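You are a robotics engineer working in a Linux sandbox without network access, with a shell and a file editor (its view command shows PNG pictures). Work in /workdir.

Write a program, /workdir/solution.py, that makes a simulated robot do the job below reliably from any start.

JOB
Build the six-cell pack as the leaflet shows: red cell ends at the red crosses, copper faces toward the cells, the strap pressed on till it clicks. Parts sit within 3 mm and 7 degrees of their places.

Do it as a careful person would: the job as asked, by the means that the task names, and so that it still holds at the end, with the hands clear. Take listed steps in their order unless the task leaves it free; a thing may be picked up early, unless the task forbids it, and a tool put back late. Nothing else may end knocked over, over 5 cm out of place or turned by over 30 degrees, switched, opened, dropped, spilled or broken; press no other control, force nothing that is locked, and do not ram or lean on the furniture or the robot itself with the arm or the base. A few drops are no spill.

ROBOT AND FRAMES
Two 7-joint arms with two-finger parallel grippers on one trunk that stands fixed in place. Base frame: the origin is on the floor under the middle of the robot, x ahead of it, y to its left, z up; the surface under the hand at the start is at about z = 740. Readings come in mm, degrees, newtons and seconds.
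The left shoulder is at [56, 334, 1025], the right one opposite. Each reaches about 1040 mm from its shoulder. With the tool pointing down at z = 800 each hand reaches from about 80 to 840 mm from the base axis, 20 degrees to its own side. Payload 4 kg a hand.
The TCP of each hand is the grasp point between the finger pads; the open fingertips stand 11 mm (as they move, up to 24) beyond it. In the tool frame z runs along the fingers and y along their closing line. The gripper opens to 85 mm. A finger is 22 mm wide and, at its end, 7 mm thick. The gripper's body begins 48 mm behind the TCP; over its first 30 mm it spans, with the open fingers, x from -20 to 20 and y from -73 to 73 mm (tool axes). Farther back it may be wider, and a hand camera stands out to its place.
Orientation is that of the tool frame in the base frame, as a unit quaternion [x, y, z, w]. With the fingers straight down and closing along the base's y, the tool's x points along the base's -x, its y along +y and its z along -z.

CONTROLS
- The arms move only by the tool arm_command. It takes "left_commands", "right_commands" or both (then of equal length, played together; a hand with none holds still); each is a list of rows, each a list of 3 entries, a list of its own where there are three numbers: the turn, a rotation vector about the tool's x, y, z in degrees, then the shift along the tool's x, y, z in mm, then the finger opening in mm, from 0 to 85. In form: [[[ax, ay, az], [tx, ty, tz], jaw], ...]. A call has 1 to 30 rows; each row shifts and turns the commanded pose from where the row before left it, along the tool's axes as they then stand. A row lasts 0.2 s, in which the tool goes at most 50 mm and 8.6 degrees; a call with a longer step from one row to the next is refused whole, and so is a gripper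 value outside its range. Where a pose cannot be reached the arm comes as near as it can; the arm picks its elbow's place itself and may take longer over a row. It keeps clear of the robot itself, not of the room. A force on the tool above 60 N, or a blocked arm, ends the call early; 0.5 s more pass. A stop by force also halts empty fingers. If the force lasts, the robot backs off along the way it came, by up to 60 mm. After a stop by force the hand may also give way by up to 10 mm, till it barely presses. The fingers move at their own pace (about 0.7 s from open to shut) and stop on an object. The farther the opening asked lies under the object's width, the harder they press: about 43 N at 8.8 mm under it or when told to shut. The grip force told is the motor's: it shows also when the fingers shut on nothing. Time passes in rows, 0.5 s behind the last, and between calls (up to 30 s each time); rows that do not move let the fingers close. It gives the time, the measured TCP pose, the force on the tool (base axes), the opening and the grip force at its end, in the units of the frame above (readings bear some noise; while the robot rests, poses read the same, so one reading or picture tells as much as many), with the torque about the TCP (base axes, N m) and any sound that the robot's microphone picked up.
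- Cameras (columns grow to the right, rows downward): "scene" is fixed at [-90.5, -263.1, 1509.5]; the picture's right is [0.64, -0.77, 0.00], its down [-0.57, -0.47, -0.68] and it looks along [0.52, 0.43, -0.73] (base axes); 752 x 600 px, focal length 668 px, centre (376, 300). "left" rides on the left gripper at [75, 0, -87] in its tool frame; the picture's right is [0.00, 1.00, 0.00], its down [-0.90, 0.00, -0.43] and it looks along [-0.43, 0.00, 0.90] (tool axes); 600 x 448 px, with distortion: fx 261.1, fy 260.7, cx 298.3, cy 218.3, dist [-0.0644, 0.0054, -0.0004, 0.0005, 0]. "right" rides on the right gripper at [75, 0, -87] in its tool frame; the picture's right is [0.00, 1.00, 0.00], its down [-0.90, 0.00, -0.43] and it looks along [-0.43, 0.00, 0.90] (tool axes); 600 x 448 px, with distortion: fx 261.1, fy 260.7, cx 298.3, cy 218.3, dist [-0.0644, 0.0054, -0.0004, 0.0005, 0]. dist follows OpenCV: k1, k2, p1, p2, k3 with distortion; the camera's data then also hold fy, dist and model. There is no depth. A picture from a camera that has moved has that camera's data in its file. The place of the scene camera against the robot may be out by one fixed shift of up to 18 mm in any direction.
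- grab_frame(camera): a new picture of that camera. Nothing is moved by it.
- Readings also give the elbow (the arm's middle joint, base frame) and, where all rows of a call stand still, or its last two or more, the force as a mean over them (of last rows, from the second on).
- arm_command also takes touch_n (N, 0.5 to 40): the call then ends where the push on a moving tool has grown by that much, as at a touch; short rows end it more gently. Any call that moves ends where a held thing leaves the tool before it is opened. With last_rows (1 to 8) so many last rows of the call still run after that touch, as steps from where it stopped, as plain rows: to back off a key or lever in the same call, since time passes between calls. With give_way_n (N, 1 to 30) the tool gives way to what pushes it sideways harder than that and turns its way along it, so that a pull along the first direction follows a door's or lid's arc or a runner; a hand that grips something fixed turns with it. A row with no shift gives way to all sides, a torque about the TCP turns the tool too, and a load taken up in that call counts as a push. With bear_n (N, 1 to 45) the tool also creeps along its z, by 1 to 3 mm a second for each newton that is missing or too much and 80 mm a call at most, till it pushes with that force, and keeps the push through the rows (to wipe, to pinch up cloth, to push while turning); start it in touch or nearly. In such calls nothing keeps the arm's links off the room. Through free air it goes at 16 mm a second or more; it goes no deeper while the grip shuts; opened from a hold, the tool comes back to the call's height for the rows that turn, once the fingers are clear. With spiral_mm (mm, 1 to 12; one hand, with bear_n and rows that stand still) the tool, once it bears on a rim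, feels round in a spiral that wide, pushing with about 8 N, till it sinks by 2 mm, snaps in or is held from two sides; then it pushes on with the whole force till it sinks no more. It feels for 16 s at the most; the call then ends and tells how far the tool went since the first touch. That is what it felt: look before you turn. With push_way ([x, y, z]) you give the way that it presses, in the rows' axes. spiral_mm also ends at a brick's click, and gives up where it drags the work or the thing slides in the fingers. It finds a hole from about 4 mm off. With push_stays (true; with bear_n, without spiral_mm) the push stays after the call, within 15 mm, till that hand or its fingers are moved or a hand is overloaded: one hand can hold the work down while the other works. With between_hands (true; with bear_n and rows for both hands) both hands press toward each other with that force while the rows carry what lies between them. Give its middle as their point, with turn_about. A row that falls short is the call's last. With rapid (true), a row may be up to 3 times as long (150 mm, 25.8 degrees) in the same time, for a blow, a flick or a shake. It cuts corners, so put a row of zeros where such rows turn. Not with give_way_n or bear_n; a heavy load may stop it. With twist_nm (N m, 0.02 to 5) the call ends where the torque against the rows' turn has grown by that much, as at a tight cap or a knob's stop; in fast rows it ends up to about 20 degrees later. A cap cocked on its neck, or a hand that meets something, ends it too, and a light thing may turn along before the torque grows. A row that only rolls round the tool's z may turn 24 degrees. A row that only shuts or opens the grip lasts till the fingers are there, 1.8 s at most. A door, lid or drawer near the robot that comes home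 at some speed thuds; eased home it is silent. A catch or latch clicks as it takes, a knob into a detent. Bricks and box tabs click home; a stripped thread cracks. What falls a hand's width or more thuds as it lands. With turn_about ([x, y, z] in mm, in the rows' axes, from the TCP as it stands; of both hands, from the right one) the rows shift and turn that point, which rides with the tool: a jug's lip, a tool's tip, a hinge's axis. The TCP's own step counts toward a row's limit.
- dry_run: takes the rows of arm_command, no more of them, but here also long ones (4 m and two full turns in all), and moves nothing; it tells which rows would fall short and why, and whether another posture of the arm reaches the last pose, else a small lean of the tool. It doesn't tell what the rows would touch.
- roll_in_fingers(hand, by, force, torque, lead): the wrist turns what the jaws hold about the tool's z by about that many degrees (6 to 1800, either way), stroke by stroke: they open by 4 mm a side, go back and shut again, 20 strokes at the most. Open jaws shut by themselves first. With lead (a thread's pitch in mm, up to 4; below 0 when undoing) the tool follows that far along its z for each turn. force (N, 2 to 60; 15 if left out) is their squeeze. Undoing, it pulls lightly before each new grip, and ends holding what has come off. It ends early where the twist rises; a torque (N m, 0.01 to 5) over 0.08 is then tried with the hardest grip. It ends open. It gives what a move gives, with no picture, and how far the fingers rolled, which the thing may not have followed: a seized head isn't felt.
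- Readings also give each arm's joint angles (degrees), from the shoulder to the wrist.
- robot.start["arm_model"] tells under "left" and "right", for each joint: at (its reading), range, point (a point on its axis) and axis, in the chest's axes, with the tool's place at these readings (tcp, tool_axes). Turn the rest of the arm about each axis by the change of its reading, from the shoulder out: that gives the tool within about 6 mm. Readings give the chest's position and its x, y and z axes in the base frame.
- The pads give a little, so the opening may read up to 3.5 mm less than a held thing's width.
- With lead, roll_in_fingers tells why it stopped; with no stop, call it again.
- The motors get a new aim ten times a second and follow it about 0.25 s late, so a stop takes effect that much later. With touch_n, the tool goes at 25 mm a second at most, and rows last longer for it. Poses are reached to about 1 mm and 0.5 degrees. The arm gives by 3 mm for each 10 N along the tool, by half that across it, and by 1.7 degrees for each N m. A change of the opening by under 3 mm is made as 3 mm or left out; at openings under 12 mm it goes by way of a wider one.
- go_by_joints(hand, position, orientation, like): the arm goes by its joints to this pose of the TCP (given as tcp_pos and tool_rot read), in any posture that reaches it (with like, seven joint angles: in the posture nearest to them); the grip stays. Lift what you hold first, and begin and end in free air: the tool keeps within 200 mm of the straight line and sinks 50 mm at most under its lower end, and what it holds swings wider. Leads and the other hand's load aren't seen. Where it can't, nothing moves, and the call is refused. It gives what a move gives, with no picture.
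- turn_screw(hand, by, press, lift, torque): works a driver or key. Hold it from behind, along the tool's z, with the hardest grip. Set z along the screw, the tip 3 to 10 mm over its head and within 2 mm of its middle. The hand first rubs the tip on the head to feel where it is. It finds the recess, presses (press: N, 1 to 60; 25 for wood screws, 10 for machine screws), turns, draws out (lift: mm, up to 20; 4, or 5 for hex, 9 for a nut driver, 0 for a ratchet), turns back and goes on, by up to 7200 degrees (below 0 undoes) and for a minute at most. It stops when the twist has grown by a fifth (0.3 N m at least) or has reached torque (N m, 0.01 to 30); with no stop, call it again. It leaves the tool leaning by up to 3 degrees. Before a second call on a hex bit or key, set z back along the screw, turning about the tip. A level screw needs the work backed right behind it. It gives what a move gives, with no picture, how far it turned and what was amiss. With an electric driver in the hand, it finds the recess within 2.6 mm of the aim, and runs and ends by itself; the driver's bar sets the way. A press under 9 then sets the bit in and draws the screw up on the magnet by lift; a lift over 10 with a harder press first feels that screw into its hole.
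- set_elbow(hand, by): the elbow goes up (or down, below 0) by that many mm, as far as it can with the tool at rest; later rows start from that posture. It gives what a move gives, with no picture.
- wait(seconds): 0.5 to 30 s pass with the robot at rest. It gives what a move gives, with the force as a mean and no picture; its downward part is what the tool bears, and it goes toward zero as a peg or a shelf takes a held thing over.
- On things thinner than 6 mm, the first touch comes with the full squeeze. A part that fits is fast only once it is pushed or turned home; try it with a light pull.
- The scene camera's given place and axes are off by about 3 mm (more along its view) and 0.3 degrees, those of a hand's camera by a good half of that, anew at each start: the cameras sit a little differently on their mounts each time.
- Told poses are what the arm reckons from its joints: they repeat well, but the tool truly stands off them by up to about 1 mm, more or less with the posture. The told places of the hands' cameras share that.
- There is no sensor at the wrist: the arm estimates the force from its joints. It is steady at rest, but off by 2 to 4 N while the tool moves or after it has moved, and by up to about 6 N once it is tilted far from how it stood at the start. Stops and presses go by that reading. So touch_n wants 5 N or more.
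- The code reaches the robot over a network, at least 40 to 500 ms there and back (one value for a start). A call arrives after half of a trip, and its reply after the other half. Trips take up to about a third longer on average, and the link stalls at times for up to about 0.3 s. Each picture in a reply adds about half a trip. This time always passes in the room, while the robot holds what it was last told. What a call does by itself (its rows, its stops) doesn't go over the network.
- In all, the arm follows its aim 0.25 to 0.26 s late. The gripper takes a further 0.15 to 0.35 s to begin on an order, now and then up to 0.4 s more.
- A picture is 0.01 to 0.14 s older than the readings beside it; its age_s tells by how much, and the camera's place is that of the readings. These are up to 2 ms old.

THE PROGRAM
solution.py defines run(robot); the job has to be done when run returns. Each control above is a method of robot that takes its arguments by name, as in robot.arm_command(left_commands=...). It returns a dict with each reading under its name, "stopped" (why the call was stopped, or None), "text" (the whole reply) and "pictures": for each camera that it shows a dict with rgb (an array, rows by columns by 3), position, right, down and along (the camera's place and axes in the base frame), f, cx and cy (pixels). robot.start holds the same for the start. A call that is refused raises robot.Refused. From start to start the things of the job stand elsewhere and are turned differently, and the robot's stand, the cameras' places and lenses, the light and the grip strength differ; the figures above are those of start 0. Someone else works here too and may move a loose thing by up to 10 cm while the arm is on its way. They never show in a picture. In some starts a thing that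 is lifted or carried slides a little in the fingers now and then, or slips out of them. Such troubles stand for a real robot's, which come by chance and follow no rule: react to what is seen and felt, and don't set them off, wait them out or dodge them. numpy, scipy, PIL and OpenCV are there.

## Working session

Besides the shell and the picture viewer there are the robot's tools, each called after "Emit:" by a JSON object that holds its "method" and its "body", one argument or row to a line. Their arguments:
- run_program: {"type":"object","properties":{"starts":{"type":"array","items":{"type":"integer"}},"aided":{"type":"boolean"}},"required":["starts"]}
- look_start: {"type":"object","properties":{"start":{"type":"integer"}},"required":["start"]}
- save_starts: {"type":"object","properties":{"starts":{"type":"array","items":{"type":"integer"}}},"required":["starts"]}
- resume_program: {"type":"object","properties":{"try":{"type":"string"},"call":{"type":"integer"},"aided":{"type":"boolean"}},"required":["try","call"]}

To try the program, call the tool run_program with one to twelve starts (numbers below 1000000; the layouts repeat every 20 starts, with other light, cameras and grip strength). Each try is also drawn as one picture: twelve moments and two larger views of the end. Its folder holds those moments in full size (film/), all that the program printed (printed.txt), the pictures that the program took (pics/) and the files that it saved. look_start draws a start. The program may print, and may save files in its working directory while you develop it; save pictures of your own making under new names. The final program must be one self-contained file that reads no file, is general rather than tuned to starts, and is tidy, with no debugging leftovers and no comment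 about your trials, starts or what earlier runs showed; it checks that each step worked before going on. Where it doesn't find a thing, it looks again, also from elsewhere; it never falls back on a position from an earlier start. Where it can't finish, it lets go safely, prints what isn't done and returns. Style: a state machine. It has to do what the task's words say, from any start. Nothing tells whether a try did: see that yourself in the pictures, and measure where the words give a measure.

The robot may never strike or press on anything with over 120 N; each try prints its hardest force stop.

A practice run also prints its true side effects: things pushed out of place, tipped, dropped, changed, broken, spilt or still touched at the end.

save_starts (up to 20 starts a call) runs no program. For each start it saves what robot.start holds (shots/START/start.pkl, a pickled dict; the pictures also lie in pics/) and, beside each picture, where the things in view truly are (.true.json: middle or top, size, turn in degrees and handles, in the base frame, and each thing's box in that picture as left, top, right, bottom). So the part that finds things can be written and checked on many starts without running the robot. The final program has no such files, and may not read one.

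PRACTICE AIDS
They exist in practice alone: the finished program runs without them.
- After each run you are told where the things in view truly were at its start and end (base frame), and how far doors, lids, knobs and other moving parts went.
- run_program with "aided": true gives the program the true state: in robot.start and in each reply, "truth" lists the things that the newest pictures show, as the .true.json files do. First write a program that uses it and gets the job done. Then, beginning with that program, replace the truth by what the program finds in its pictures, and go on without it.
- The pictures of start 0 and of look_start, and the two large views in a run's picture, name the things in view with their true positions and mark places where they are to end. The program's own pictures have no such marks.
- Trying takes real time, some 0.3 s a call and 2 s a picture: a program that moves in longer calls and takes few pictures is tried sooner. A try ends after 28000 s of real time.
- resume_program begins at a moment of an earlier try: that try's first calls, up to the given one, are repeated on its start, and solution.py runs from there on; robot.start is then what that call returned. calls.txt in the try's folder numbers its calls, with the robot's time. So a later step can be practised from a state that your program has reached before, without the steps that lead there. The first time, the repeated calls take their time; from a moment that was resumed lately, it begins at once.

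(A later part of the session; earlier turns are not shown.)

Emit:
{"method": "run_program", "body": {
  "starts": [308,309,310,311,312,313,314,315],
  "aided": false
}}

```text
start 308: the program ran to its end; ended at 1008 s after 666 calls; force stops 0; side effects: none; picture: runs/043_start308/film.png
truly, at the start (base frame, mm): green cell middle [442.0, 166.0, 759.0], turned -88.0 degrees; green cell middle [443.0, 120.0, 759.0], turned -88.0 degrees; green cell middle [445.0, 74.0, 759.0], turned -88.0 degrees; green cell middle [447.0, 28.0, 759.0], turned -88.0 degrees; green cell middle [449.0, -18.0, 759.0], turned -88.0 degrees; green cell middle [451.0, -60.0, 759.0], turned -88.0 degrees; cell link middle [441.0, 291.0, 749.0], turned -138.0 degrees; cell link middle [363.0, 244.0, 758.0], turned 149.0 degrees; cell link middle [312.0, 125.0, 758.0], turned 160.0 degrees; cell link middle [503.0, 150.0, 758.0], turned 93.0 degrees; cell link middle [607.0, -138.0, 758.0], turned -81.0 degrees; red terminal middle [319.0, 53.0, 759.0], turned 154.0 degrees; black terminal middle [356.0, -104.0, 759.0], turned 142.0 degrees; cell strap middle [370.0, 36.0, 749.0], turned -89.0 degrees; terminal board middle [512.0, -155.0, 746.0], turned -90.0 degrees; body post middle [488.0, 399.0, 778.0], turned -90.0 degrees
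truly, at the end (base frame, mm): green cell middle [564.0, -25.0, 756.0], turned -90.0 degrees; green cell middle [564.0, 109.0, 756.0], turned 90.0 degrees; green cell middle [564.0, 82.0, 756.0], turned -90.0 degrees; green cell middle [564.0, 56.0, 756.0], turned 90.0 degrees; green cell middle [564.0, 29.0, 756.0], turned -91.0 degrees; green cell middle [564.0, 1.0, 756.0], turned 90.0 degrees; cell link middle [537.0, 16.0, 763.0], turned -90.0 degrees; cell link middle [536.0, 69.0, 763.0], turned -90.0 degrees; cell link middle [592.0, 96.0, 763.0], turned 90.0 degrees; cell link middle [592.0, 42.0, 763.0], turned 90.0 degrees; cell link middle [592.0, -11.0, 763.0], turned 90.0 degrees; red terminal middle [536.0, 109.0, 764.0], turned -90.0 degrees; black terminal middle [537.0, -25.0, 764.0], turned -90.0 degrees; cell strap middle [564.0, 42.0, 778.0], turned -90.0 degrees; pack strap middle [388.0, 553.0, 749.0], turned -90.0 degrees; white lamp lens middle [408.0, -501.0, 746.0], turned -90.0 degrees
1 of 14: cell seated
2 of 14: cell seated
3 of 14: cell seated
4 of 14: cell seated
5 of 14: cell seated
6 of 14: cell seated
7 of 14: link seated
8 of 14: link seated
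9 of 14: link seated
10 of 14: link seated
set_down: the part left the fingers
set_down: the part left the fingers
11 of 14: link seated
12 of 14: black terminal seated
13 of 14: red terminal seated
14 of 14: strap seated
the pack is built

start 309: the program ran to its end; ended at 908 s after 626 calls; force stops 0; side effects: none; picture: runs/043_start309/film.png
truly, at the start (base frame, mm): green cell middle [383.0, 105.0, 759.0], turned -88.0 degrees; green cell middle [385.0, 59.0, 759.0], turned -88.0 degrees; green cell middle [386.0, 13.0, 759.0], turned -88.0 degrees; green cell middle [388.0, -33.0, 759.0], turned -88.0 degrees; green cell middle [390.0, -79.0, 759.0], turned -88.0 degrees; green cell middle [391.0, -122.0, 759.0], turned -88.0 degrees; cell link middle [286.0, 139.0, 758.0], turned 109.0 degrees; cell link middle [435.0, 207.0, 766.0], turned 96.0 degrees; cell link middle [263.0, 64.0, 758.0], turned -22.0 degrees; cell link middle [672.0, 257.0, 758.0], turned 77.0 degrees; cell link middle [310.0, -231.0, 758.0], turned 46.0 degrees; red terminal middle [373.0, -190.0, 759.0], turned 15.0 degrees; black terminal middle [564.0, -219.0, 759.0], turned 110.0 degrees; cell strap middle [325.0, -10.0, 749.0], turned -90.0 degrees; aerial tube middle [486.0, 289.0, 797.0], turned -90.0 degrees; tall blue damper stay middle [550.0, 291.0, 774.0], turned -90.0 degrees
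truly, at the end (base frame, mm): green cell middle [516.0, 4.0, 756.0], turned 91.0 degrees; green cell middle [515.0, 58.0, 756.0], turned 92.0 degrees; green cell middle [515.0, 31.0, 756.0], turned -89.0 degrees; green cell middle [517.0, -22.0, 756.0], turned -90.0 degrees; green cell middle [517.0, -49.0, 756.0], turned 91.0 degrees; green cell middle [517.0, -76.0, 756.0], turned -89.0 degrees; cell link middle [545.0, -62.0, 763.0], turned 91.0 degrees; cell link middle [543.0, 45.0, 763.0], turned 91.0 degrees; cell link middle [544.0, -9.0, 763.0], turned 91.0 degrees; cell link middle [489.0, -36.0, 763.0], turned -90.0 degrees; cell link middle [488.0, 17.0, 763.0], turned -89.0 degrees; red terminal middle [487.0, 57.0, 764.0], turned -89.0 degrees; black terminal middle [489.0, -77.0, 764.0], turned -89.0 degrees; cell strap middle [516.0, -9.0, 778.0], turned -89.0 degrees; white lamp lens middle [428.0, -546.0, 746.0], turned -90.0 degrees; white lamp lens middle [358.0, -551.0, 746.0], turned -90.0 degrees
1 of 14: cell seated
2 of 14: cell seated
3 of 14: cell seated
4 of 14: cell seated
5 of 14: cell seated
6 of 14: cell seated
7 of 14: link seated
8 of 14: link seated
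9 of 14: link seated
10 of 14: link seated
11 of 14: link seated
12 of 14: black terminal seated
13 of 14: red terminal seated
14 of 14: strap seated
the pack is built

start 310: the program ran to its end; ended at 896 s after 616 calls; force stops 0; side effects: none; picture: runs/043_start310/film.png
truly, at the start (base frame, mm): green cell middle [442.0, 50.0, 759.0], turned -92.0 degrees; green cell middle [441.0, 4.0, 759.0], turned -92.0 degrees; green cell middle [439.0, -42.0, 759.0], turned -92.0 degrees; green cell middle [437.0, -88.0, 759.0], turned -92.0 degrees; green cell middle [435.0, -134.0, 759.0], turned -92.0 degrees; green cell middle [433.0, -176.0, 759.0], turned -92.0 degrees; cell link middle [297.0, -197.0, 758.0], turned 179.0 degrees; cell link middle [313.0, -60.0, 758.0], turned -106.0 degrees; cell link middle [453.0, 156.0, 766.0], turned -169.0 degrees; cell link middle [572.0, 176.0, 747.0], turned -54.0 degrees; cell link middle [326.0, -237.0, 758.0], turned -31.0 degrees; red terminal middle [489.0, -327.0, 759.0], turned 109.0 degrees; black terminal middle [561.0, -193.0, 759.0], turned 115.0 degrees; cell strap middle [368.0, -35.0, 749.0], turned -89.0 degrees; terminal board middle [512.0, -255.0, 746.0], turned -90.0 degrees; reflector middle [478.0, -380.0, 746.0], turned -90.0 degrees
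truly, at the end (base frame, mm): green cell middle [567.0, -46.0, 756.0], turned 89.0 degrees; green cell middle [567.0, -19.0, 756.0], turned -90.0 degrees; green cell middle [567.0, 8.0, 756.0], turned 90.0 degrees; green cell middle [567.0, -72.0, 756.0], turned -90.0 degrees; green cell middle [567.0, -99.0, 756.0], turned 91.0 degrees; green cell middle [567.0, -126.0, 756.0], turned -90.0 degrees; cell link middle [595.0, -113.0, 763.0], turned 90.0 degrees; cell link middle [595.0, -59.0, 763.0], turned 90.0 degrees; cell link middle [594.0, -6.0, 763.0], turned 90.0 degrees; cell link middle [539.0, -86.0, 763.0], turned -90.0 degrees; cell link middle [539.0, -32.0, 763.0], turned -90.0 degrees; red terminal middle [539.0, 8.0, 764.0], turned -90.0 degrees; black terminal middle [539.0, -126.0, 764.0], turned -90.0 degrees; cell strap middle [567.0, -59.0, 778.0], turned 90.0 degrees; yellow lamp lens middle [408.0, -529.0, 746.0], turned -90.0 degrees; white lamp lens middle [408.0, -601.0, 746.0], turned -90.0 degrees
1 of 14: cell seated
2 of 14: cell seated
3 of 14: cell seated
4 of 14: cell seated
5 of 14: cell seated
6 of 14: cell seated
7 of 14: link seated
8 of 14: link seated
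9 of 14: link seated
10 of 14: link seated
11 of 14: link seated
12 of 14: black terminal seated
13 of 14: red terminal seated
14 of 14: strap seated
the pack is built

start 311: the program ran to its end; ended at 884 s after 636 calls; force stops 0; side effects: none; picture: runs/043_start311/film.png
truly, at the start (base frame, mm): green cell middle [393.0, 57.0, 759.0], turned -84.0 degrees; green cell middle [398.0, 11.0, 759.0], turned -84.0 degrees; green cell middle [403.0, -35.0, 759.0], turned -84.0 degrees; green cell middle [408.0, -81.0, 759.0], turned -84.0 degrees; green cell middle [413.0, -126.0, 759.0], turned -84.0 degrees; green cell middle [418.0, -168.0, 759.0], turned -84.0 degrees; cell link middle [377.0, 110.0, 764.0], turned -24.0 degrees; cell link middle [439.0, 151.0, 766.0], turned 9.0 degrees; cell link middle [322.0, 140.0, 758.0], turned -64.0 degrees; cell link middle [661.0, 202.0, 758.0], turned 91.0 degrees; cell link middle [544.0, -351.0, 758.0], turned -107.0 degrees; red terminal middle [305.0, -302.0, 759.0], turned -8.0 degrees; black terminal middle [278.0, 23.0, 759.0], turned 49.0 degrees; cell strap middle [308.0, -132.0, 749.0], turned -96.0 degrees; tall blue damper stay middle [550.0, 241.0, 774.0], turned -90.0 degrees; aerial tube middle [486.0, 239.0, 797.0], turned -90.0 degrees
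truly, at the end (base frame, mm): green cell middle [516.0, -21.0, 756.0], turned -89.0 degrees; green cell middle [516.0, 5.0, 756.0], turned 92.0 degrees; green cell middle [517.0, -49.0, 756.0], turned 91.0 degrees; green cell middle [518.0, -75.0, 756.0], turned -90.0 degrees; green cell middle [518.0, -102.0, 756.0], turned 92.0 degrees; green cell middle [519.0, -128.0, 756.0], turned -89.0 degrees; cell link middle [489.0, -36.0, 763.0], turned -89.0 degrees; cell link middle [543.0, -8.0, 763.0], turned 91.0 degrees; cell link middle [546.0, -115.0, 763.0], turned 91.0 degrees; cell link middle [490.0, -89.0, 763.0], turned -89.0 degrees; cell link middle [545.0, -61.0, 763.0], turned 91.0 degrees; red terminal middle [488.0, 4.0, 764.0], turned -89.0 degrees; black terminal middle [491.0, -129.0, 764.0], turned -89.0 degrees; cell strap middle [517.0, -62.0, 778.0], turned -89.0 degrees; white lamp lens middle [428.0, -596.0, 746.0], turned -90.0 degrees; yellow lamp lens middle [428.0, -524.0, 746.0], turned -90.0 degrees
1 of 14: cell seated
2 of 14: cell seated
3 of 14: cell seated
4 of 14: cell seated
5 of 14: cell seated
6 of 14: cell seated
7 of 14: link seated
8 of 14: link seated
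9 of 14: link seated
10 of 14: link seated
aim: the part left the fingers
11 of 14: link seated
12 of 14: black terminal seated
13 of 14: red terminal seated
14 of 14: strap seated
the pack is built

start 312: the program ran to its end; ended at 947 s after 627 calls; force stops 0; side effects: none; picture: runs/043_start312/film.png
truly, at the start (base frame, mm): green cell middle [440.0, 46.0, 759.0], turned -88.0 degrees; green cell middle [442.0, 0.0, 759.0], turned -88.0 degrees; green cell middle [444.0, -46.0, 759.0], turned -88.0 degrees; green cell middle [445.0, -92.0, 759.0], turned -88.0 degrees; green cell middle [447.0, -138.0, 759.0], turned -88.0 degrees; green cell middle [449.0, -181.0, 759.0], turned -88.0 degrees; cell link middle [371.0, 158.0, 758.0], turned -177.0 degrees; cell link middle [518.0, 80.0, 758.0], turned 14.0 degrees; cell link middle [447.0, 194.0, 750.0], turned -152.0 degrees; cell link middle [631.0, 128.0, 758.0], turned 93.0 degrees; cell link middle [318.0, -276.0, 758.0], turned 173.0 degrees; red terminal middle [501.0, 14.0, 759.0], turned 100.0 degrees; black terminal middle [304.0, -156.0, 759.0], turned 116.0 degrees; cell strap middle [355.0, 6.0, 749.0], turned 85.0 degrees; body post middle [488.0, 239.0, 778.0], turned -90.0 degrees; aerial tube middle [536.0, 239.0, 797.0], turned -90.0 degrees
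truly, at the end (base frame, mm): green cell middle [566.0, -127.0, 756.0], turned -90.0 degrees; green cell middle [567.0, -47.0, 756.0], turned 90.0 degrees; green cell middle [567.0, -19.0, 756.0], turned -91.0 degrees; green cell middle [567.0, 7.0, 756.0], turned 89.0 degrees; green cell middle [567.0, -73.0, 756.0], turned -91.0 degrees; green cell middle [566.0, -100.0, 756.0], turned 90.0 degrees; cell link middle [594.0, -60.0, 763.0], turned 90.0 degrees; cell link middle [595.0, -7.0, 763.0], turned 89.0 degrees; cell link middle [538.0, -86.0, 763.0], turned -90.0 degrees; cell link middle [593.0, -113.0, 763.0], turned 89.0 degrees; cell link middle [539.0, -33.0, 763.0], turned -90.0 degrees; red terminal middle [540.0, 7.0, 764.0], turned -90.0 degrees; black terminal middle [538.0, -127.0, 764.0], turned -90.0 degrees; cell strap middle [566.0, -60.0, 778.0], turned 90.0 degrees; yellow lamp lens middle [408.0, -529.0, 746.0], turned -90.0 degrees; white lamp lens middle [408.0, -601.0, 746.0], turned -90.0 degrees
1 of 14: cell seated
2 of 14: cell seated
3 of 14: cell seated
4 of 14: cell seated
5 of 14: cell seated
6 of 14: cell seated
7 of 14: link seated
8 of 14: link seated
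9 of 14: link seated
10 of 14: link seated
11 of 14: link seated
12 of 14: black terminal seated
13 of 14: red terminal seated
14 of 14: strap seated
the pack is built

start 313: the program ran to its end; ended at 1018 s after 730 calls; force stops 0; side effects: none; picture: runs/043_start313/film.png
truly, at the start (base frame, mm): green cell middle [397.0, 99.0, 759.0], turned -92.0 degrees; green cell middle [395.0, 53.0, 759.0], turned -92.0 degrees; green cell middle [393.0, 7.0, 759.0], turned -92.0 degrees; green cell middle [391.0, -39.0, 759.0], turned -92.0 degrees; green cell middle [389.0, -85.0, 759.0], turned -92.0 degrees; green cell middle [387.0, -127.0, 759.0], turned -92.0 degrees; cell link middle [465.0, 134.0, 758.0], turned 152.0 degrees; cell link middle [327.0, 192.0, 758.0], turned 68.0 degrees; cell link middle [623.0, 235.0, 758.0], turned 166.0 degrees; cell link middle [543.0, 128.0, 747.0], turned 132.0 degrees; cell link middle [329.0, -243.0, 758.0], turned -122.0 degrees; red terminal middle [537.0, -296.0, 759.0], turned -148.0 degrees; black terminal middle [264.0, -168.0, 759.0], turned 95.0 degrees; cell strap middle [263.0, 5.0, 749.0], turned -97.0 degrees; terminal board middle [462.0, -205.0, 746.0], turned -90.0 degrees; reflector middle [428.0, -330.0, 746.0], turned -90.0 degrees
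truly, at the end (base frame, mm): green cell middle [516.0, 55.0, 756.0], turned 90.0 degrees; green cell middle [517.0, 2.0, 756.0], turned 90.0 degrees; green cell middle [517.0, 29.0, 756.0], turned -90.0 degrees; green cell middle [517.0, -25.0, 756.0], turned -91.0 degrees; green cell middle [517.0, -52.0, 756.0], turned 91.0 degrees; green cell middle [517.0, -78.0, 756.0], turned -89.0 degrees; cell link middle [545.0, -11.0, 763.0], turned 90.0 degrees; cell link middle [544.0, -65.0, 763.0], turned 90.0 degrees; cell link middle [544.0, 43.0, 763.0], turned 90.0 degrees; cell link middle [489.0, -38.0, 763.0], turned -90.0 degrees; cell link middle [489.0, 15.0, 763.0], turned -90.0 degrees; red terminal middle [489.0, 55.0, 764.0], turned -90.0 degrees; black terminal middle [489.0, -78.0, 764.0], turned -89.0 degrees; cell strap middle [517.0, -11.0, 778.0], turned -90.0 degrees; white lamp lens middle [428.0, -546.0, 746.0], turned -90.0 degrees; white lamp lens middle [358.0, -551.0, 746.0], turned -90.0 degrees
1 of 14: cell seated
2 of 14: cell seated
3 of 14: cell seated
aim: the part left the fingers
4 of 14: cell seated
5 of 14: cell seated
6 of 14: cell seated
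7 of 14: link seated
8 of 14: link seated
9 of 14: link seated
aim: the part left the fingers
10 of 14: link seated
11 of 14: link seated
12 of 14: black terminal seated
13 of 14: red terminal seated
14 of 14: strap seated
the pack is built

start 314: the program ran to its end; ended at 811 s after 576 calls; force stops 0; side effects: none; picture: runs/043_start314/film.png
truly, at the start (base frame, mm): green cell middle [455.0, 153.0, 759.0], turned -90.0 degrees; green cell middle [455.0, 107.0, 759.0], turned -90.0 degrees; green cell middle [455.0, 61.0, 759.0], turned -90.0 degrees; green cell middle [455.0, 15.0, 759.0], turned -90.0 degrees; green cell middle [455.0, -31.0, 759.0], turned -90.0 degrees; green cell middle [455.0, -73.0, 759.0], turned -90.0 degrees; cell link middle [304.0, 60.0, 758.0], turned 21.0 degrees; cell link middle [458.0, 219.0, 758.0], turned -115.0 degrees; cell link middle [654.0, 265.0, 766.0], turned 71.0 degrees; cell link middle [508.0, 205.0, 758.0], turned -91.0 degrees; cell link middle [322.0, -151.0, 758.0], turned 169.0 degrees; red terminal middle [377.0, -130.0, 759.0], turned -45.0 degrees; black terminal middle [452.0, -165.0, 767.0], turned 27.0 degrees; cell strap middle [383.0, 62.0, 749.0], turned -98.0 degrees; terminal board middle [507.0, -145.0, 746.0], turned -86.0 degrees; reflector middle [478.0, -280.0, 746.0], turned -90.0 degrees
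truly, at the end (base frame, mm): green cell middle [567.0, -29.0, 756.0], turned -90.0 degrees; green cell middle [567.0, 51.0, 756.0], turned 90.0 degrees; green cell middle [567.0, 105.0, 756.0], turned 90.0 degrees; green cell middle [567.0, 77.0, 756.0], turned -90.0 degrees; green cell middle [567.0, 24.0, 756.0], turned -90.0 degrees; green cell middle [567.0, -3.0, 756.0], turned 90.0 degrees; cell link middle [595.0, -16.0, 763.0], turned 90.0 degrees; cell link middle [595.0, 91.0, 763.0], turned 90.0 degrees; cell link middle [539.0, 11.0, 763.0], turned -90.0 degrees; cell link middle [594.0, 38.0, 763.0], turned 90.0 degrees; cell link middle [539.0, 64.0, 763.0], turned -90.0 degrees; red terminal middle [539.0, 104.0, 764.0], turned -90.0 degrees; black terminal middle [539.0, -30.0, 764.0], turned -90.0 degrees; cell strap middle [567.0, 38.0, 778.0], turned -90.0 degrees; pack strap middle [388.0, 553.0, 749.0], turned -90.0 degrees; white lamp lens middle [408.0, -501.0, 746.0], turned -90.0 degrees
1 of 14: cell seated
2 of 14: cell seated
3 of 14: cell seated
4 of 14: cell seated
5 of 14: cell seated
6 of 14: cell seated
7 of 14: link seated
8 of 14: link seated
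9 of 14: link seated
10 of 14: link seated
11 of 14: link seated
12 of 14: black terminal seated
13 of 14: red terminal seated
14 of 14: strap seated
the pack is built

start 315: the program ran to its end; ended at 874 s after 586 calls; force stops 0; side effects: none; picture: runs/043_start315/film.png
truly, at the start (base frame, mm): green cell middle [405.0, 53.0, 759.0], turned -90.0 degrees; green cell middle [405.0, 7.0, 759.0], turned -90.0 degrees; green cell middle [405.0, -39.0, 759.0], turned -90.0 degrees; green cell middle [405.0, -85.0, 759.0], turned -90.0 degrees; green cell middle [405.0, -131.0, 759.0], turned -90.0 degrees; green cell middle [405.0, -173.0, 759.0], turned -90.0 degrees; cell link middle [332.0, -115.0, 758.0], turned -17.0 degrees; cell link middle [476.0, 66.0, 758.0], turned 174.0 degrees; cell link middle [249.0, -46.0, 758.0], turned -76.0 degrees; cell link middle [540.0, 191.0, 758.0], turned -173.0 degrees; cell link middle [572.0, -328.0, 758.0], turned 105.0 degrees; red terminal middle [334.0, -172.0, 759.0], turned 15.0 degrees; black terminal middle [489.0, -196.0, 759.0], turned -23.0 degrees; cell strap middle [269.0, -198.0, 749.0], turned -86.0 degrees; tall blue damper stay middle [550.0, 241.0, 774.0], turned -90.0 degrees; aerial tube middle [486.0, 239.0, 797.0], turned -90.0 degrees
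truly, at the end (base frame, mm): green cell middle [517.0, -76.0, 756.0], turned -89.0 degrees; green cell middle [516.0, 4.0, 756.0], turned 91.0 degrees; green cell middle [516.0, -22.0, 756.0], turned -89.0 degrees; green cell middle [516.0, -50.0, 756.0], turned 91.0 degrees; green cell middle [517.0, -104.0, 756.0], turned 91.0 degrees; green cell middle [518.0, -130.0, 756.0], turned -89.0 degrees; cell link middle [544.0, -9.0, 763.0], turned 91.0 degrees; cell link middle [544.0, -63.0, 763.0], turned 90.0 degrees; cell link middle [489.0, -37.0, 763.0], turned -89.0 degrees; cell link middle [489.0, -90.0, 763.0], turned -90.0 degrees; cell link middle [545.0, -116.0, 763.0], turned 91.0 degrees; red terminal middle [488.0, 4.0, 764.0], turned -89.0 degrees; black terminal middle [490.0, -130.0, 764.0], turned -89.0 degrees; cell strap middle [517.0, -63.0, 778.0], turned -89.0 degrees; white lamp lens middle [428.0, -596.0, 746.0], turned -90.0 degrees; yellow lamp lens middle [428.0, -524.0, 746.0], turned -90.0 degrees
1 of 14: cell seated
2 of 14: cell seated
3 of 14: cell seated
4 of 14: cell seated
5 of 14: cell seated
6 of 14: cell seated
7 of 14: link seated
8 of 14: link seated
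9 of 14: link seated
10 of 14: link seated
11 of 14: link seated
12 of 14: black terminal seated
13 of 14: red terminal seated
14 of 14: strap seated
the pack is built
```

```bash
cd /workdir; cp solution.py w/solution_run043.py; cp -r src w/src_run043; md5sum solution.py
```

```text
2188a3a7b36b719795d2be1285aad78a  solution.py
```

Emit:
{"method": "run_program", "body": {
  "starts": [416,417,418,419,401,404,405,407],
  "aided": false
}}

```text
start 416: the program ran to its end; ended at 911 s after 624 calls; force stops 0; side effects: none; picture: runs/044_start416/film.png
truly, at the start (base frame, mm): green cell middle [453.0, 157.0, 759.0], turned -84.0 degrees; green cell middle [458.0, 111.0, 759.0], turned -84.0 degrees; green cell middle [463.0, 65.0, 759.0], turned -84.0 degrees; green cell middle [468.0, 19.0, 759.0], turned -84.0 degrees; green cell middle [473.0, -26.0, 759.0], turned -84.0 degrees; green cell middle [478.0, -68.0, 759.0], turned -84.0 degrees; cell link middle [583.0, 281.0, 758.0], turned 178.0 degrees; cell link middle [496.0, 284.0, 747.0], turned -42.0 degrees; cell link middle [300.0, 142.0, 758.0], turned 110.0 degrees; cell link middle [392.0, 196.0, 758.0], turned 71.0 degrees; cell link middle [372.0, -183.0, 758.0], turned 171.0 degrees; red terminal middle [584.0, -202.0, 759.0], turned 59.0 degrees; black terminal middle [320.0, 34.0, 759.0], turned -74.0 degrees; cell strap middle [390.0, -21.0, 749.0], turned -90.0 degrees; aerial tube middle [536.0, 339.0, 797.0], turned -90.0 degrees; body post middle [488.0, 339.0, 778.0], turned -90.0 degrees
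truly, at the end (base frame, mm): green cell middle [565.0, -28.0, 756.0], turned -90.0 degrees; green cell middle [566.0, 105.0, 756.0], turned 90.0 degrees; green cell middle [566.0, 78.0, 756.0], turned -91.0 degrees; green cell middle [565.0, 51.0, 756.0], turned 90.0 degrees; green cell middle [566.0, 25.0, 756.0], turned -90.0 degrees; green cell middle [565.0, -2.0, 756.0], turned 90.0 degrees; cell link middle [594.0, 38.0, 763.0], turned 90.0 degrees; cell link middle [538.0, 11.0, 763.0], turned -90.0 degrees; cell link middle [593.0, -16.0, 763.0], turned 90.0 degrees; cell link middle [538.0, 65.0, 763.0], turned -90.0 degrees; cell link middle [593.0, 92.0, 763.0], turned 90.0 degrees; red terminal middle [538.0, 106.0, 764.0], turned -90.0 degrees; black terminal middle [538.0, -29.0, 764.0], turned -90.0 degrees; cell strap middle [566.0, 38.0, 778.0], turned -90.0 degrees; white lamp lens middle [408.0, -501.0, 746.0], turned -90.0 degrees; white lamp lens middle [478.0, -496.0, 746.0], turned -90.0 degrees
1 of 14: cell seated
2 of 14: cell seated
3 of 14: cell seated
4 of 14: cell seated
5 of 14: cell seated
6 of 14: cell seated
7 of 14: link seated
8 of 14: link seated
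9 of 14: link seated
10 of 14: link seated
11 of 14: link seated
12 of 14: black terminal seated
13 of 14: red terminal seated
14 of 14: strap seated
the pack is built

start 417: the program ran to its end; ended at 1192 s after 749 calls; force stops 0; side effects: none; picture: runs/044_start417/film.png
truly, at the start (base frame, mm): green cell middle [459.0, 55.0, 759.0], turned -92.0 degrees; green cell middle [457.0, 9.0, 759.0], turned -92.0 degrees; green cell middle [456.0, -37.0, 759.0], turned -92.0 degrees; green cell middle [454.0, -83.0, 759.0], turned -92.0 degrees; green cell middle [452.0, -129.0, 759.0], turned -92.0 degrees; green cell middle [451.0, -171.0, 759.0], turned -92.0 degrees; cell link middle [311.0, -42.0, 758.0], turned 86.0 degrees; cell link middle [295.0, 113.0, 758.0], turned 114.0 degrees; cell link middle [379.0, 71.0, 758.0], turned 165.0 degrees; cell link middle [635.0, 75.0, 758.0], turned 73.0 degrees; cell link middle [651.0, -311.0, 746.0], turned -79.0 degrees; red terminal middle [516.0, 77.0, 759.0], turned -98.0 degrees; black terminal middle [639.0, -101.0, 759.0], turned -3.0 degrees; cell strap middle [379.0, -100.0, 749.0], turned -89.0 degrees; aerial tube middle [536.0, 239.0, 797.0], turned -90.0 degrees; body post middle [488.0, 239.0, 778.0], turned -90.0 degrees
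truly, at the end (base frame, mm): green cell middle [564.0, -72.0, 756.0], turned -89.0 degrees; green cell middle [563.0, 7.0, 756.0], turned 91.0 degrees; green cell middle [563.0, -19.0, 756.0], turned -89.0 degrees; green cell middle [564.0, -46.0, 756.0], turned 91.0 degrees; green cell middle [565.0, -126.0, 756.0], turned 91.0 degrees; green cell middle [564.0, -100.0, 756.0], turned 90.0 degrees; cell link middle [592.0, -59.0, 763.0], turned 91.0 degrees; cell link middle [592.0, -113.0, 763.0], turned 90.0 degrees; cell link middle [591.0, -6.0, 763.0], turned 90.0 degrees; cell link middle [536.0, -33.0, 763.0], turned -89.0 degrees; cell link middle [536.0, -86.0, 763.0], turned -89.0 degrees; red terminal middle [536.0, 7.0, 764.0], turned -90.0 degrees; black terminal middle [537.0, -127.0, 764.0], turned -90.0 degrees; cell strap middle [564.0, -59.0, 778.0], turned 91.0 degrees; yellow lamp lens middle [408.0, -529.0, 746.0], turned -90.0 degrees; white lamp lens middle [408.0, -601.0, 746.0], turned -90.0 degrees
1 of 14: cell seated
2 of 14: cell seated
grasp: the part left the fingers
3 of 14: cell seated
4 of 14: cell seated
aim: the part left the fingers
5 of 14: cell seated
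a cell is not where it was
6 of 14: cell seated
7 of 14: link seated
8 of 14: link seated
9 of 14: link seated
10 of 14: link seated
11 of 14: link seated
12 of 14: black terminal seated
13 of 14: red terminal seated
14 of 14: strap seated
the pack is built

start 418: the program ran to its end; ended at 1370 s after 789 calls; force stops 0; side effects: none; picture: runs/044_start418/film.png
truly, at the start (base frame, mm): green cell middle [394.0, 95.0, 759.0], turned -87.0 degrees; green cell middle [396.0, 49.0, 759.0], turned -87.0 degrees; green cell middle [399.0, 3.0, 759.0], turned -87.0 degrees; green cell middle [402.0, -43.0, 759.0], turned -87.0 degrees; green cell middle [404.0, -89.0, 759.0], turned -87.0 degrees; green cell middle [407.0, -131.0, 759.0], turned -87.0 degrees; cell link middle [372.0, 232.0, 758.0], turned 179.0 degrees; cell link middle [495.0, 129.0, 758.0], turned -117.0 degrees; cell link middle [349.0, 196.0, 745.0], turned 66.0 degrees; cell link middle [558.0, 144.0, 764.0], turned 82.0 degrees; cell link middle [532.0, -317.0, 758.0], turned -160.0 degrees; red terminal middle [238.0, -50.0, 759.0], turned -170.0 degrees; black terminal middle [482.0, -273.0, 759.0], turned -14.0 degrees; cell strap middle [279.0, 86.0, 749.0], turned -62.0 degrees; aerial tube middle [486.0, 289.0, 797.0], turned -90.0 degrees; tall blue damper stay middle [550.0, 291.0, 774.0], turned -90.0 degrees
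truly, at the end (base frame, mm): green cell middle [515.0, 57.0, 756.0], turned 90.0 degrees; green cell middle [516.0, -23.0, 756.0], turned -90.0 degrees; green cell middle [515.0, 4.0, 756.0], turned 91.0 degrees; green cell middle [515.0, 31.0, 756.0], turned -90.0 degrees; green cell middle [515.0, -49.0, 756.0], turned 90.0 degrees; green cell middle [516.0, -76.0, 756.0], turned -90.0 degrees; cell link middle [543.0, -63.0, 763.0], turned 90.0 degrees; cell link middle [543.0, -9.0, 763.0], turned 90.0 degrees; cell link middle [488.0, -36.0, 763.0], turned -90.0 degrees; cell link middle [543.0, 44.0, 763.0], turned 90.0 degrees; cell link middle [487.0, 18.0, 763.0], turned -90.0 degrees; red terminal middle [488.0, 58.0, 764.0], turned -91.0 degrees; black terminal middle [488.0, -76.0, 764.0], turned -90.0 degrees; cell strap middle [515.0, -9.0, 778.0], turned -90.0 degrees; white lamp lens middle [428.0, -546.0, 746.0], turned -90.0 degrees; white lamp lens middle [358.0, -551.0, 746.0], turned -90.0 degrees
1 of 14: cell seated
2 of 14: cell seated
3 of 14: cell seated
aim: the part left the fingers
4 of 14: cell seated
5 of 14: cell seated
6 of 14: cell seated
aim: the part left the fingers
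7 of 14: link seated
8 of 14: link seated
9 of 14: link seated
10 of 14: link seated
11 of 14: link seated
12 of 14: black terminal seated
13 of 14: red terminal seated
14 of 14: strap seated
the pack is built

start 419: the program ran to its end; ended at 962 s after 622 calls; force stops 0; side effects: none; picture: runs/044_start419/film.png
truly, at the start (base frame, mm): green cell middle [455.0, 53.0, 759.0], turned -90.0 degrees; green cell middle [455.0, 7.0, 759.0], turned -90.0 degrees; green cell middle [455.0, -39.0, 759.0], turned -90.0 degrees; green cell middle [455.0, -85.0, 759.0], turned -90.0 degrees; green cell middle [455.0, -131.0, 759.0], turned -90.0 degrees; green cell middle [455.0, -173.0, 759.0], turned -90.0 degrees; cell link middle [317.0, 68.0, 758.0], turned -107.0 degrees; cell link middle [406.0, 148.0, 746.0], turned -57.0 degrees; cell link middle [360.0, 218.0, 758.0], turned 177.0 degrees; cell link middle [532.0, 76.0, 758.0], turned -35.0 degrees; cell link middle [361.0, -310.0, 758.0], turned -77.0 degrees; red terminal middle [673.0, -303.0, 759.0], turned -159.0 degrees; black terminal middle [310.0, -110.0, 759.0], turned 88.0 degrees; cell strap middle [379.0, -46.0, 749.0], turned 96.0 degrees; body post middle [488.0, 239.0, 778.0], turned -90.0 degrees; aerial tube middle [536.0, 239.0, 797.0], turned -90.0 degrees
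truly, at the end (base frame, mm): green cell middle [564.0, -72.0, 756.0], turned -90.0 degrees; green cell middle [565.0, 7.0, 756.0], turned 91.0 degrees; green cell middle [565.0, -20.0, 756.0], turned -90.0 degrees; green cell middle [565.0, -46.0, 756.0], turned 91.0 degrees; green cell middle [565.0, -100.0, 756.0], turned 90.0 degrees; green cell middle [565.0, -126.0, 756.0], turned -90.0 degrees; cell link middle [592.0, -59.0, 763.0], turned 90.0 degrees; cell link middle [537.0, -86.0, 763.0], turned -90.0 degrees; cell link middle [593.0, -113.0, 763.0], turned 90.0 degrees; cell link middle [592.0, -6.0, 763.0], turned 90.0 degrees; cell link middle [537.0, -33.0, 763.0], turned -90.0 degrees; red terminal middle [537.0, 8.0, 764.0], turned -90.0 degrees; black terminal middle [537.0, -126.0, 764.0], turned -90.0 degrees; cell strap middle [565.0, -59.0, 778.0], turned -90.0 degrees; yellow lamp lens middle [408.0, -529.0, 746.0], turned -90.0 degrees; white lamp lens middle [408.0, -601.0, 746.0], turned -90.0 degrees
1 of 14: cell seated
2 of 14: cell seated
3 of 14: cell seated
4 of 14: cell seated
5 of 14: cell seated
6 of 14: cell seated
7 of 14: link seated
8 of 14: link seated
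9 of 14: link seated
10 of 14: link seated
11 of 14: link seated
12 of 14: black terminal seated
13 of 14: red terminal seated
14 of 14: strap seated
the pack is built

start 401: the program ran to its end; ended at 975 s after 580 calls; force stops 0; side effects: none; picture: runs/044_start401/film.png
truly, at the start (base frame, mm): green cell middle [384.0, 116.0, 759.0], turned -90.0 degrees; green cell middle [384.0, 70.0, 759.0], turned -90.0 degrees; green cell middle [384.0, 24.0, 759.0], turned -90.0 degrees; green cell middle [384.0, -22.0, 759.0], turned -90.0 degrees; green cell middle [383.0, -68.0, 759.0], turned -90.0 degrees; green cell middle [383.0, -110.0, 759.0], turned -90.0 degrees; cell link middle [334.0, 221.0, 758.0], turned -66.0 degrees; cell link middle [295.0, 148.0, 758.0], turned -148.0 degrees; cell link middle [508.0, 214.0, 766.0], turned 47.0 degrees; cell link middle [495.0, 158.0, 766.0], turned 171.0 degrees; cell link middle [341.0, -230.0, 758.0], turned -50.0 degrees; red terminal middle [505.0, -241.0, 759.0], turned 4.0 degrees; black terminal middle [584.0, -102.0, 759.0], turned -20.0 degrees; cell strap middle [325.0, -10.0, 749.0], turned -90.0 degrees; tall blue damper stay middle [550.0, 291.0, 774.0], turned -90.0 degrees; aerial tube middle [486.0, 289.0, 797.0], turned -90.0 degrees
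truly, at the end (base frame, mm): green cell middle [518.0, 4.0, 756.0], turned 90.0 degrees; green cell middle [517.0, 57.0, 756.0], turned 92.0 degrees; green cell middle [518.0, 31.0, 756.0], turned -90.0 degrees; green cell middle [519.0, -22.0, 756.0], turned -89.0 degrees; green cell middle [519.0, -49.0, 756.0], turned 91.0 degrees; green cell middle [519.0, -76.0, 756.0], turned -89.0 degrees; cell link middle [490.0, 17.0, 763.0], turned -89.0 degrees; cell link middle [546.0, -62.0, 763.0], turned 91.0 degrees; cell link middle [545.0, 44.0, 763.0], turned 91.0 degrees; cell link middle [546.0, -9.0, 763.0], turned 91.0 degrees; cell link middle [491.0, -36.0, 763.0], turned -90.0 degrees; red terminal middle [490.0, 58.0, 764.0], turned -89.0 degrees; black terminal middle [492.0, -77.0, 764.0], turned -89.0 degrees; cell strap middle [518.0, -9.0, 778.0], turned -89.0 degrees; white lamp lens middle [428.0, -546.0, 746.0], turned -90.0 degrees; white lamp lens middle [358.0, -551.0, 746.0], turned -90.0 degrees
1 of 14: cell seated
2 of 14: cell seated
3 of 14: cell seated
4 of 14: cell seated
5 of 14: cell seated
6 of 14: cell seated
7 of 14: link seated
8 of 14: link seated
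9 of 14: link seated
10 of 14: link seated
11 of 14: link seated
12 of 14: black terminal seated
13 of 14: red terminal seated
14 of 14: strap seated
the pack is built

start 404: the program ran to its end; ended at 835 s after 572 calls; force stops 0; side effects: none; picture: runs/044_start404/film.png
truly, at the start (base frame, mm): green cell middle [412.0, 156.0, 759.0], turned -91.0 degrees; green cell middle [411.0, 110.0, 759.0], turned -91.0 degrees; green cell middle [411.0, 64.0, 759.0], turned -91.0 degrees; green cell middle [410.0, 18.0, 759.0], turned -91.0 degrees; green cell middle [409.0, -28.0, 759.0], turned -91.0 degrees; green cell middle [408.0, -70.0, 759.0], turned -91.0 degrees; cell link middle [327.0, 264.0, 766.0], turned -144.0 degrees; cell link middle [424.0, 272.0, 766.0], turned 176.0 degrees; cell link middle [488.0, 167.0, 758.0], turned 175.0 degrees; cell link middle [555.0, 244.0, 758.0], turned -20.0 degrees; cell link middle [519.0, -239.0, 758.0], turned 165.0 degrees; red terminal middle [374.0, -236.0, 759.0], turned 45.0 degrees; black terminal middle [282.0, -137.0, 759.0], turned 175.0 degrees; cell strap middle [290.0, 30.0, 749.0], turned -102.0 degrees; short red damper stay middle [550.0, 397.0, 767.0], turned -90.0 degrees; body post middle [438.0, 399.0, 778.0], turned -90.0 degrees
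truly, at the end (base frame, mm): green cell middle [515.0, -28.0, 756.0], turned -89.0 degrees; green cell middle [514.0, 106.0, 756.0], turned 91.0 degrees; green cell middle [514.0, 78.0, 756.0], turned -90.0 degrees; green cell middle [513.0, 52.0, 756.0], turned 91.0 degrees; green cell middle [514.0, 25.0, 756.0], turned -90.0 degrees; green cell middle [514.0, -2.0, 756.0], turned 91.0 degrees; cell link middle [487.0, 11.0, 763.0], turned -89.0 degrees; cell link middle [486.0, 65.0, 763.0], turned -89.0 degrees; cell link middle [542.0, -15.0, 763.0], turned 90.0 degrees; cell link middle [541.0, 92.0, 763.0], turned 90.0 degrees; cell link middle [542.0, 38.0, 763.0], turned 90.0 degrees; red terminal middle [486.0, 105.0, 764.0], turned -89.0 degrees; black terminal middle [487.0, -29.0, 764.0], turned -90.0 degrees; cell strap middle [514.0, 38.0, 778.0], turned -89.0 degrees; white lamp lens middle [428.0, -496.0, 746.0], turned -90.0 degrees; white lamp lens middle [358.0, -501.0, 746.0], turned -90.0 degrees
1 of 14: cell seated
2 of 14: cell seated
3 of 14: cell seated
4 of 14: cell seated
5 of 14: cell seated
6 of 14: cell seated
7 of 14: link seated
8 of 14: link seated
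9 of 14: link seated
10 of 14: link seated
11 of 14: link seated
12 of 14: black terminal seated
13 of 14: red terminal seated
14 of 14: strap seated
the pack is built

start 405: the program ran to its end; ended at 1082 s after 601 calls; force stops 0; side effects: none; picture: runs/044_start405/film.png
truly, at the start (base frame, mm): green cell middle [528.0, 216.0, 759.0], turned -92.0 degrees; green cell middle [526.0, 170.0, 759.0], turned -92.0 degrees; green cell middle [525.0, 124.0, 759.0], turned -92.0 degrees; green cell middle [524.0, 78.0, 759.0], turned -92.0 degrees; green cell middle [523.0, 32.0, 759.0], turned -92.0 degrees; green cell middle [521.0, -10.0, 759.0], turned -92.0 degrees; cell link middle [359.0, 218.0, 758.0], turned -71.0 degrees; cell link middle [461.0, 277.0, 762.0], turned 175.0 degrees; cell link middle [660.0, 226.0, 758.0], turned 175.0 degrees; cell link middle [431.0, 175.0, 758.0], turned 115.0 degrees; cell link middle [528.0, -109.0, 766.0], turned 147.0 degrees; red terminal middle [653.0, -79.0, 759.0], turned -33.0 degrees; black terminal middle [675.0, 74.0, 759.0], turned 90.0 degrees; cell strap middle [381.0, 28.0, 749.0], turned 78.0 degrees; terminal board middle [502.0, -117.0, 746.0], turned -123.0 degrees; body post middle [538.0, 449.0, 778.0], turned -90.0 degrees
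truly, at the end (base frame, mm): green cell middle [621.0, 22.0, 756.0], turned -89.0 degrees; green cell middle [619.0, 156.0, 756.0], turned 90.0 degrees; green cell middle [619.0, 130.0, 756.0], turned -89.0 degrees; green cell middle [620.0, 103.0, 756.0], turned 91.0 degrees; green cell middle [620.0, 76.0, 756.0], turned -89.0 degrees; green cell middle [620.0, 49.0, 756.0], turned 90.0 degrees; cell link middle [592.0, 115.0, 763.0], turned -89.0 degrees; cell link middle [593.0, 62.0, 763.0], turned -89.0 degrees; cell link middle [648.0, 90.0, 763.0], turned 91.0 degrees; cell link middle [646.0, 143.0, 763.0], turned 91.0 degrees; cell link middle [648.0, 36.0, 763.0], turned 91.0 degrees; red terminal middle [591.0, 155.0, 764.0], turned -89.0 degrees; black terminal middle [593.0, 21.0, 764.0], turned -89.0 degrees; cell strap middle [620.0, 89.0, 778.0], turned 91.0 degrees; pack strap middle [438.0, 603.0, 749.0], turned -90.0 degrees; steering servo middle [418.0, 463.0, 762.0], turned -90.0 degrees
1 of 14: cell seated
2 of 14: cell seated
3 of 14: cell seated
4 of 14: cell seated
5 of 14: cell seated
6 of 14: cell seated
7 of 14: link seated
8 of 14: link seated
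9 of 14: link seated
10 of 14: link seated
11 of 14: link seated
12 of 14: black terminal seated
13 of 14: red terminal seated
14 of 14: strap seated
the pack is built

start 407: the program ran to its end; ended at 1001 s after 682 calls; force stops 0; side effects: none; picture: runs/044_start407/film.png
truly, at the start (base frame, mm): green cell middle [454.0, 141.0, 759.0], turned -84.0 degrees; green cell middle [459.0, 96.0, 759.0], turned -84.0 degrees; green cell middle [464.0, 50.0, 759.0], turned -84.0 degrees; green cell middle [468.0, 4.0, 759.0], turned -84.0 degrees; green cell middle [473.0, -42.0, 759.0], turned -84.0 degrees; green cell middle [477.0, -84.0, 759.0], turned -84.0 degrees; cell link middle [454.0, 180.0, 750.0], turned -2.0 degrees; cell link middle [377.0, 118.0, 758.0], turned -5.0 degrees; cell link middle [505.0, 272.0, 763.0], turned -103.0 degrees; cell link middle [412.0, 251.0, 766.0], turned -122.0 degrees; cell link middle [592.0, -224.0, 745.0], turned -173.0 degrees; red terminal middle [603.0, -277.0, 759.0], turned -142.0 degrees; black terminal middle [462.0, -231.0, 759.0], turned 171.0 degrees; cell strap middle [333.0, -92.0, 749.0], turned 83.0 degrees; body post middle [488.0, 339.0, 778.0], turned -90.0 degrees; aerial tube middle [536.0, 339.0, 797.0], turned -90.0 degrees
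truly, at the end (base frame, mm): green cell middle [565.0, -31.0, 756.0], turned -90.0 degrees; green cell middle [566.0, 76.0, 756.0], turned -91.0 degrees; green cell middle [567.0, 103.0, 756.0], turned 89.0 degrees; green cell middle [566.0, 49.0, 756.0], turned 89.0 degrees; green cell middle [566.0, 23.0, 756.0], turned -91.0 degrees; green cell middle [565.0, -5.0, 756.0], turned 90.0 degrees; cell link middle [539.0, 63.0, 763.0], turned -91.0 degrees; cell link middle [594.0, 35.0, 763.0], turned 89.0 degrees; cell link middle [593.0, -18.0, 763.0], turned 89.0 degrees; cell link middle [594.0, 89.0, 763.0], turned 89.0 degrees; cell link middle [537.0, 9.0, 763.0], turned -91.0 degrees; red terminal middle [539.0, 103.0, 764.0], turned -91.0 degrees; black terminal middle [537.0, -30.0, 764.0], turned -90.0 degrees; cell strap middle [566.0, 36.0, 778.0], turned 89.0 degrees; white lamp lens middle [408.0, -501.0, 746.0], turned -90.0 degrees; white lamp lens middle [478.0, -496.0, 746.0], turned -90.0 degrees
1 of 14: cell seated
2 of 14: cell seated
3 of 14: cell seated
4 of 14: cell seated
5 of 14: cell seated
6 of 14: cell seated
7 of 14: link seated
8 of 14: link seated
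9 of 14: link seated
10 of 14: link seated
11 of 14: link seated
12 of 14: black terminal seated
13 of 14: red terminal seated
14 of 14: strap seated
the pack is built
```

```bash
cd /workdir; md5sum solution.py w/solution_run043.py; cat > w/t44.py <<'E'
import glob, cv2, numpy as np, json
ims=[]
for d in sorted(glob.glob('/workdir/runs/04[34]_start*')):
    f=sorted(p for p in glob.glob(d+'/pics/*.png'))[-1]
    im=cv2.resize(cv2.imread(f),(480,358),interpolation=cv2.INTER_AREA)
    cv2.putText(im,d[-3:],(5,24),0,0.8,(0,0,255),2); ims.append(im)
cv2.imwrite('/workdir/m.png',np.vstack([np.hstack(ims[i:i+4]) for i in range(0,16,4)]))
E
python w/t44.py; ls runs/044_start417/film | tail -4
```

```text
2188a3a7b36b719795d2be1285aad78a  solution.py
2188a3a7b36b719795d2be1285aad78a  w/solution_run043.py
08_713s.png
09_926s.png
10_1030s.png
11_1192s.png
```

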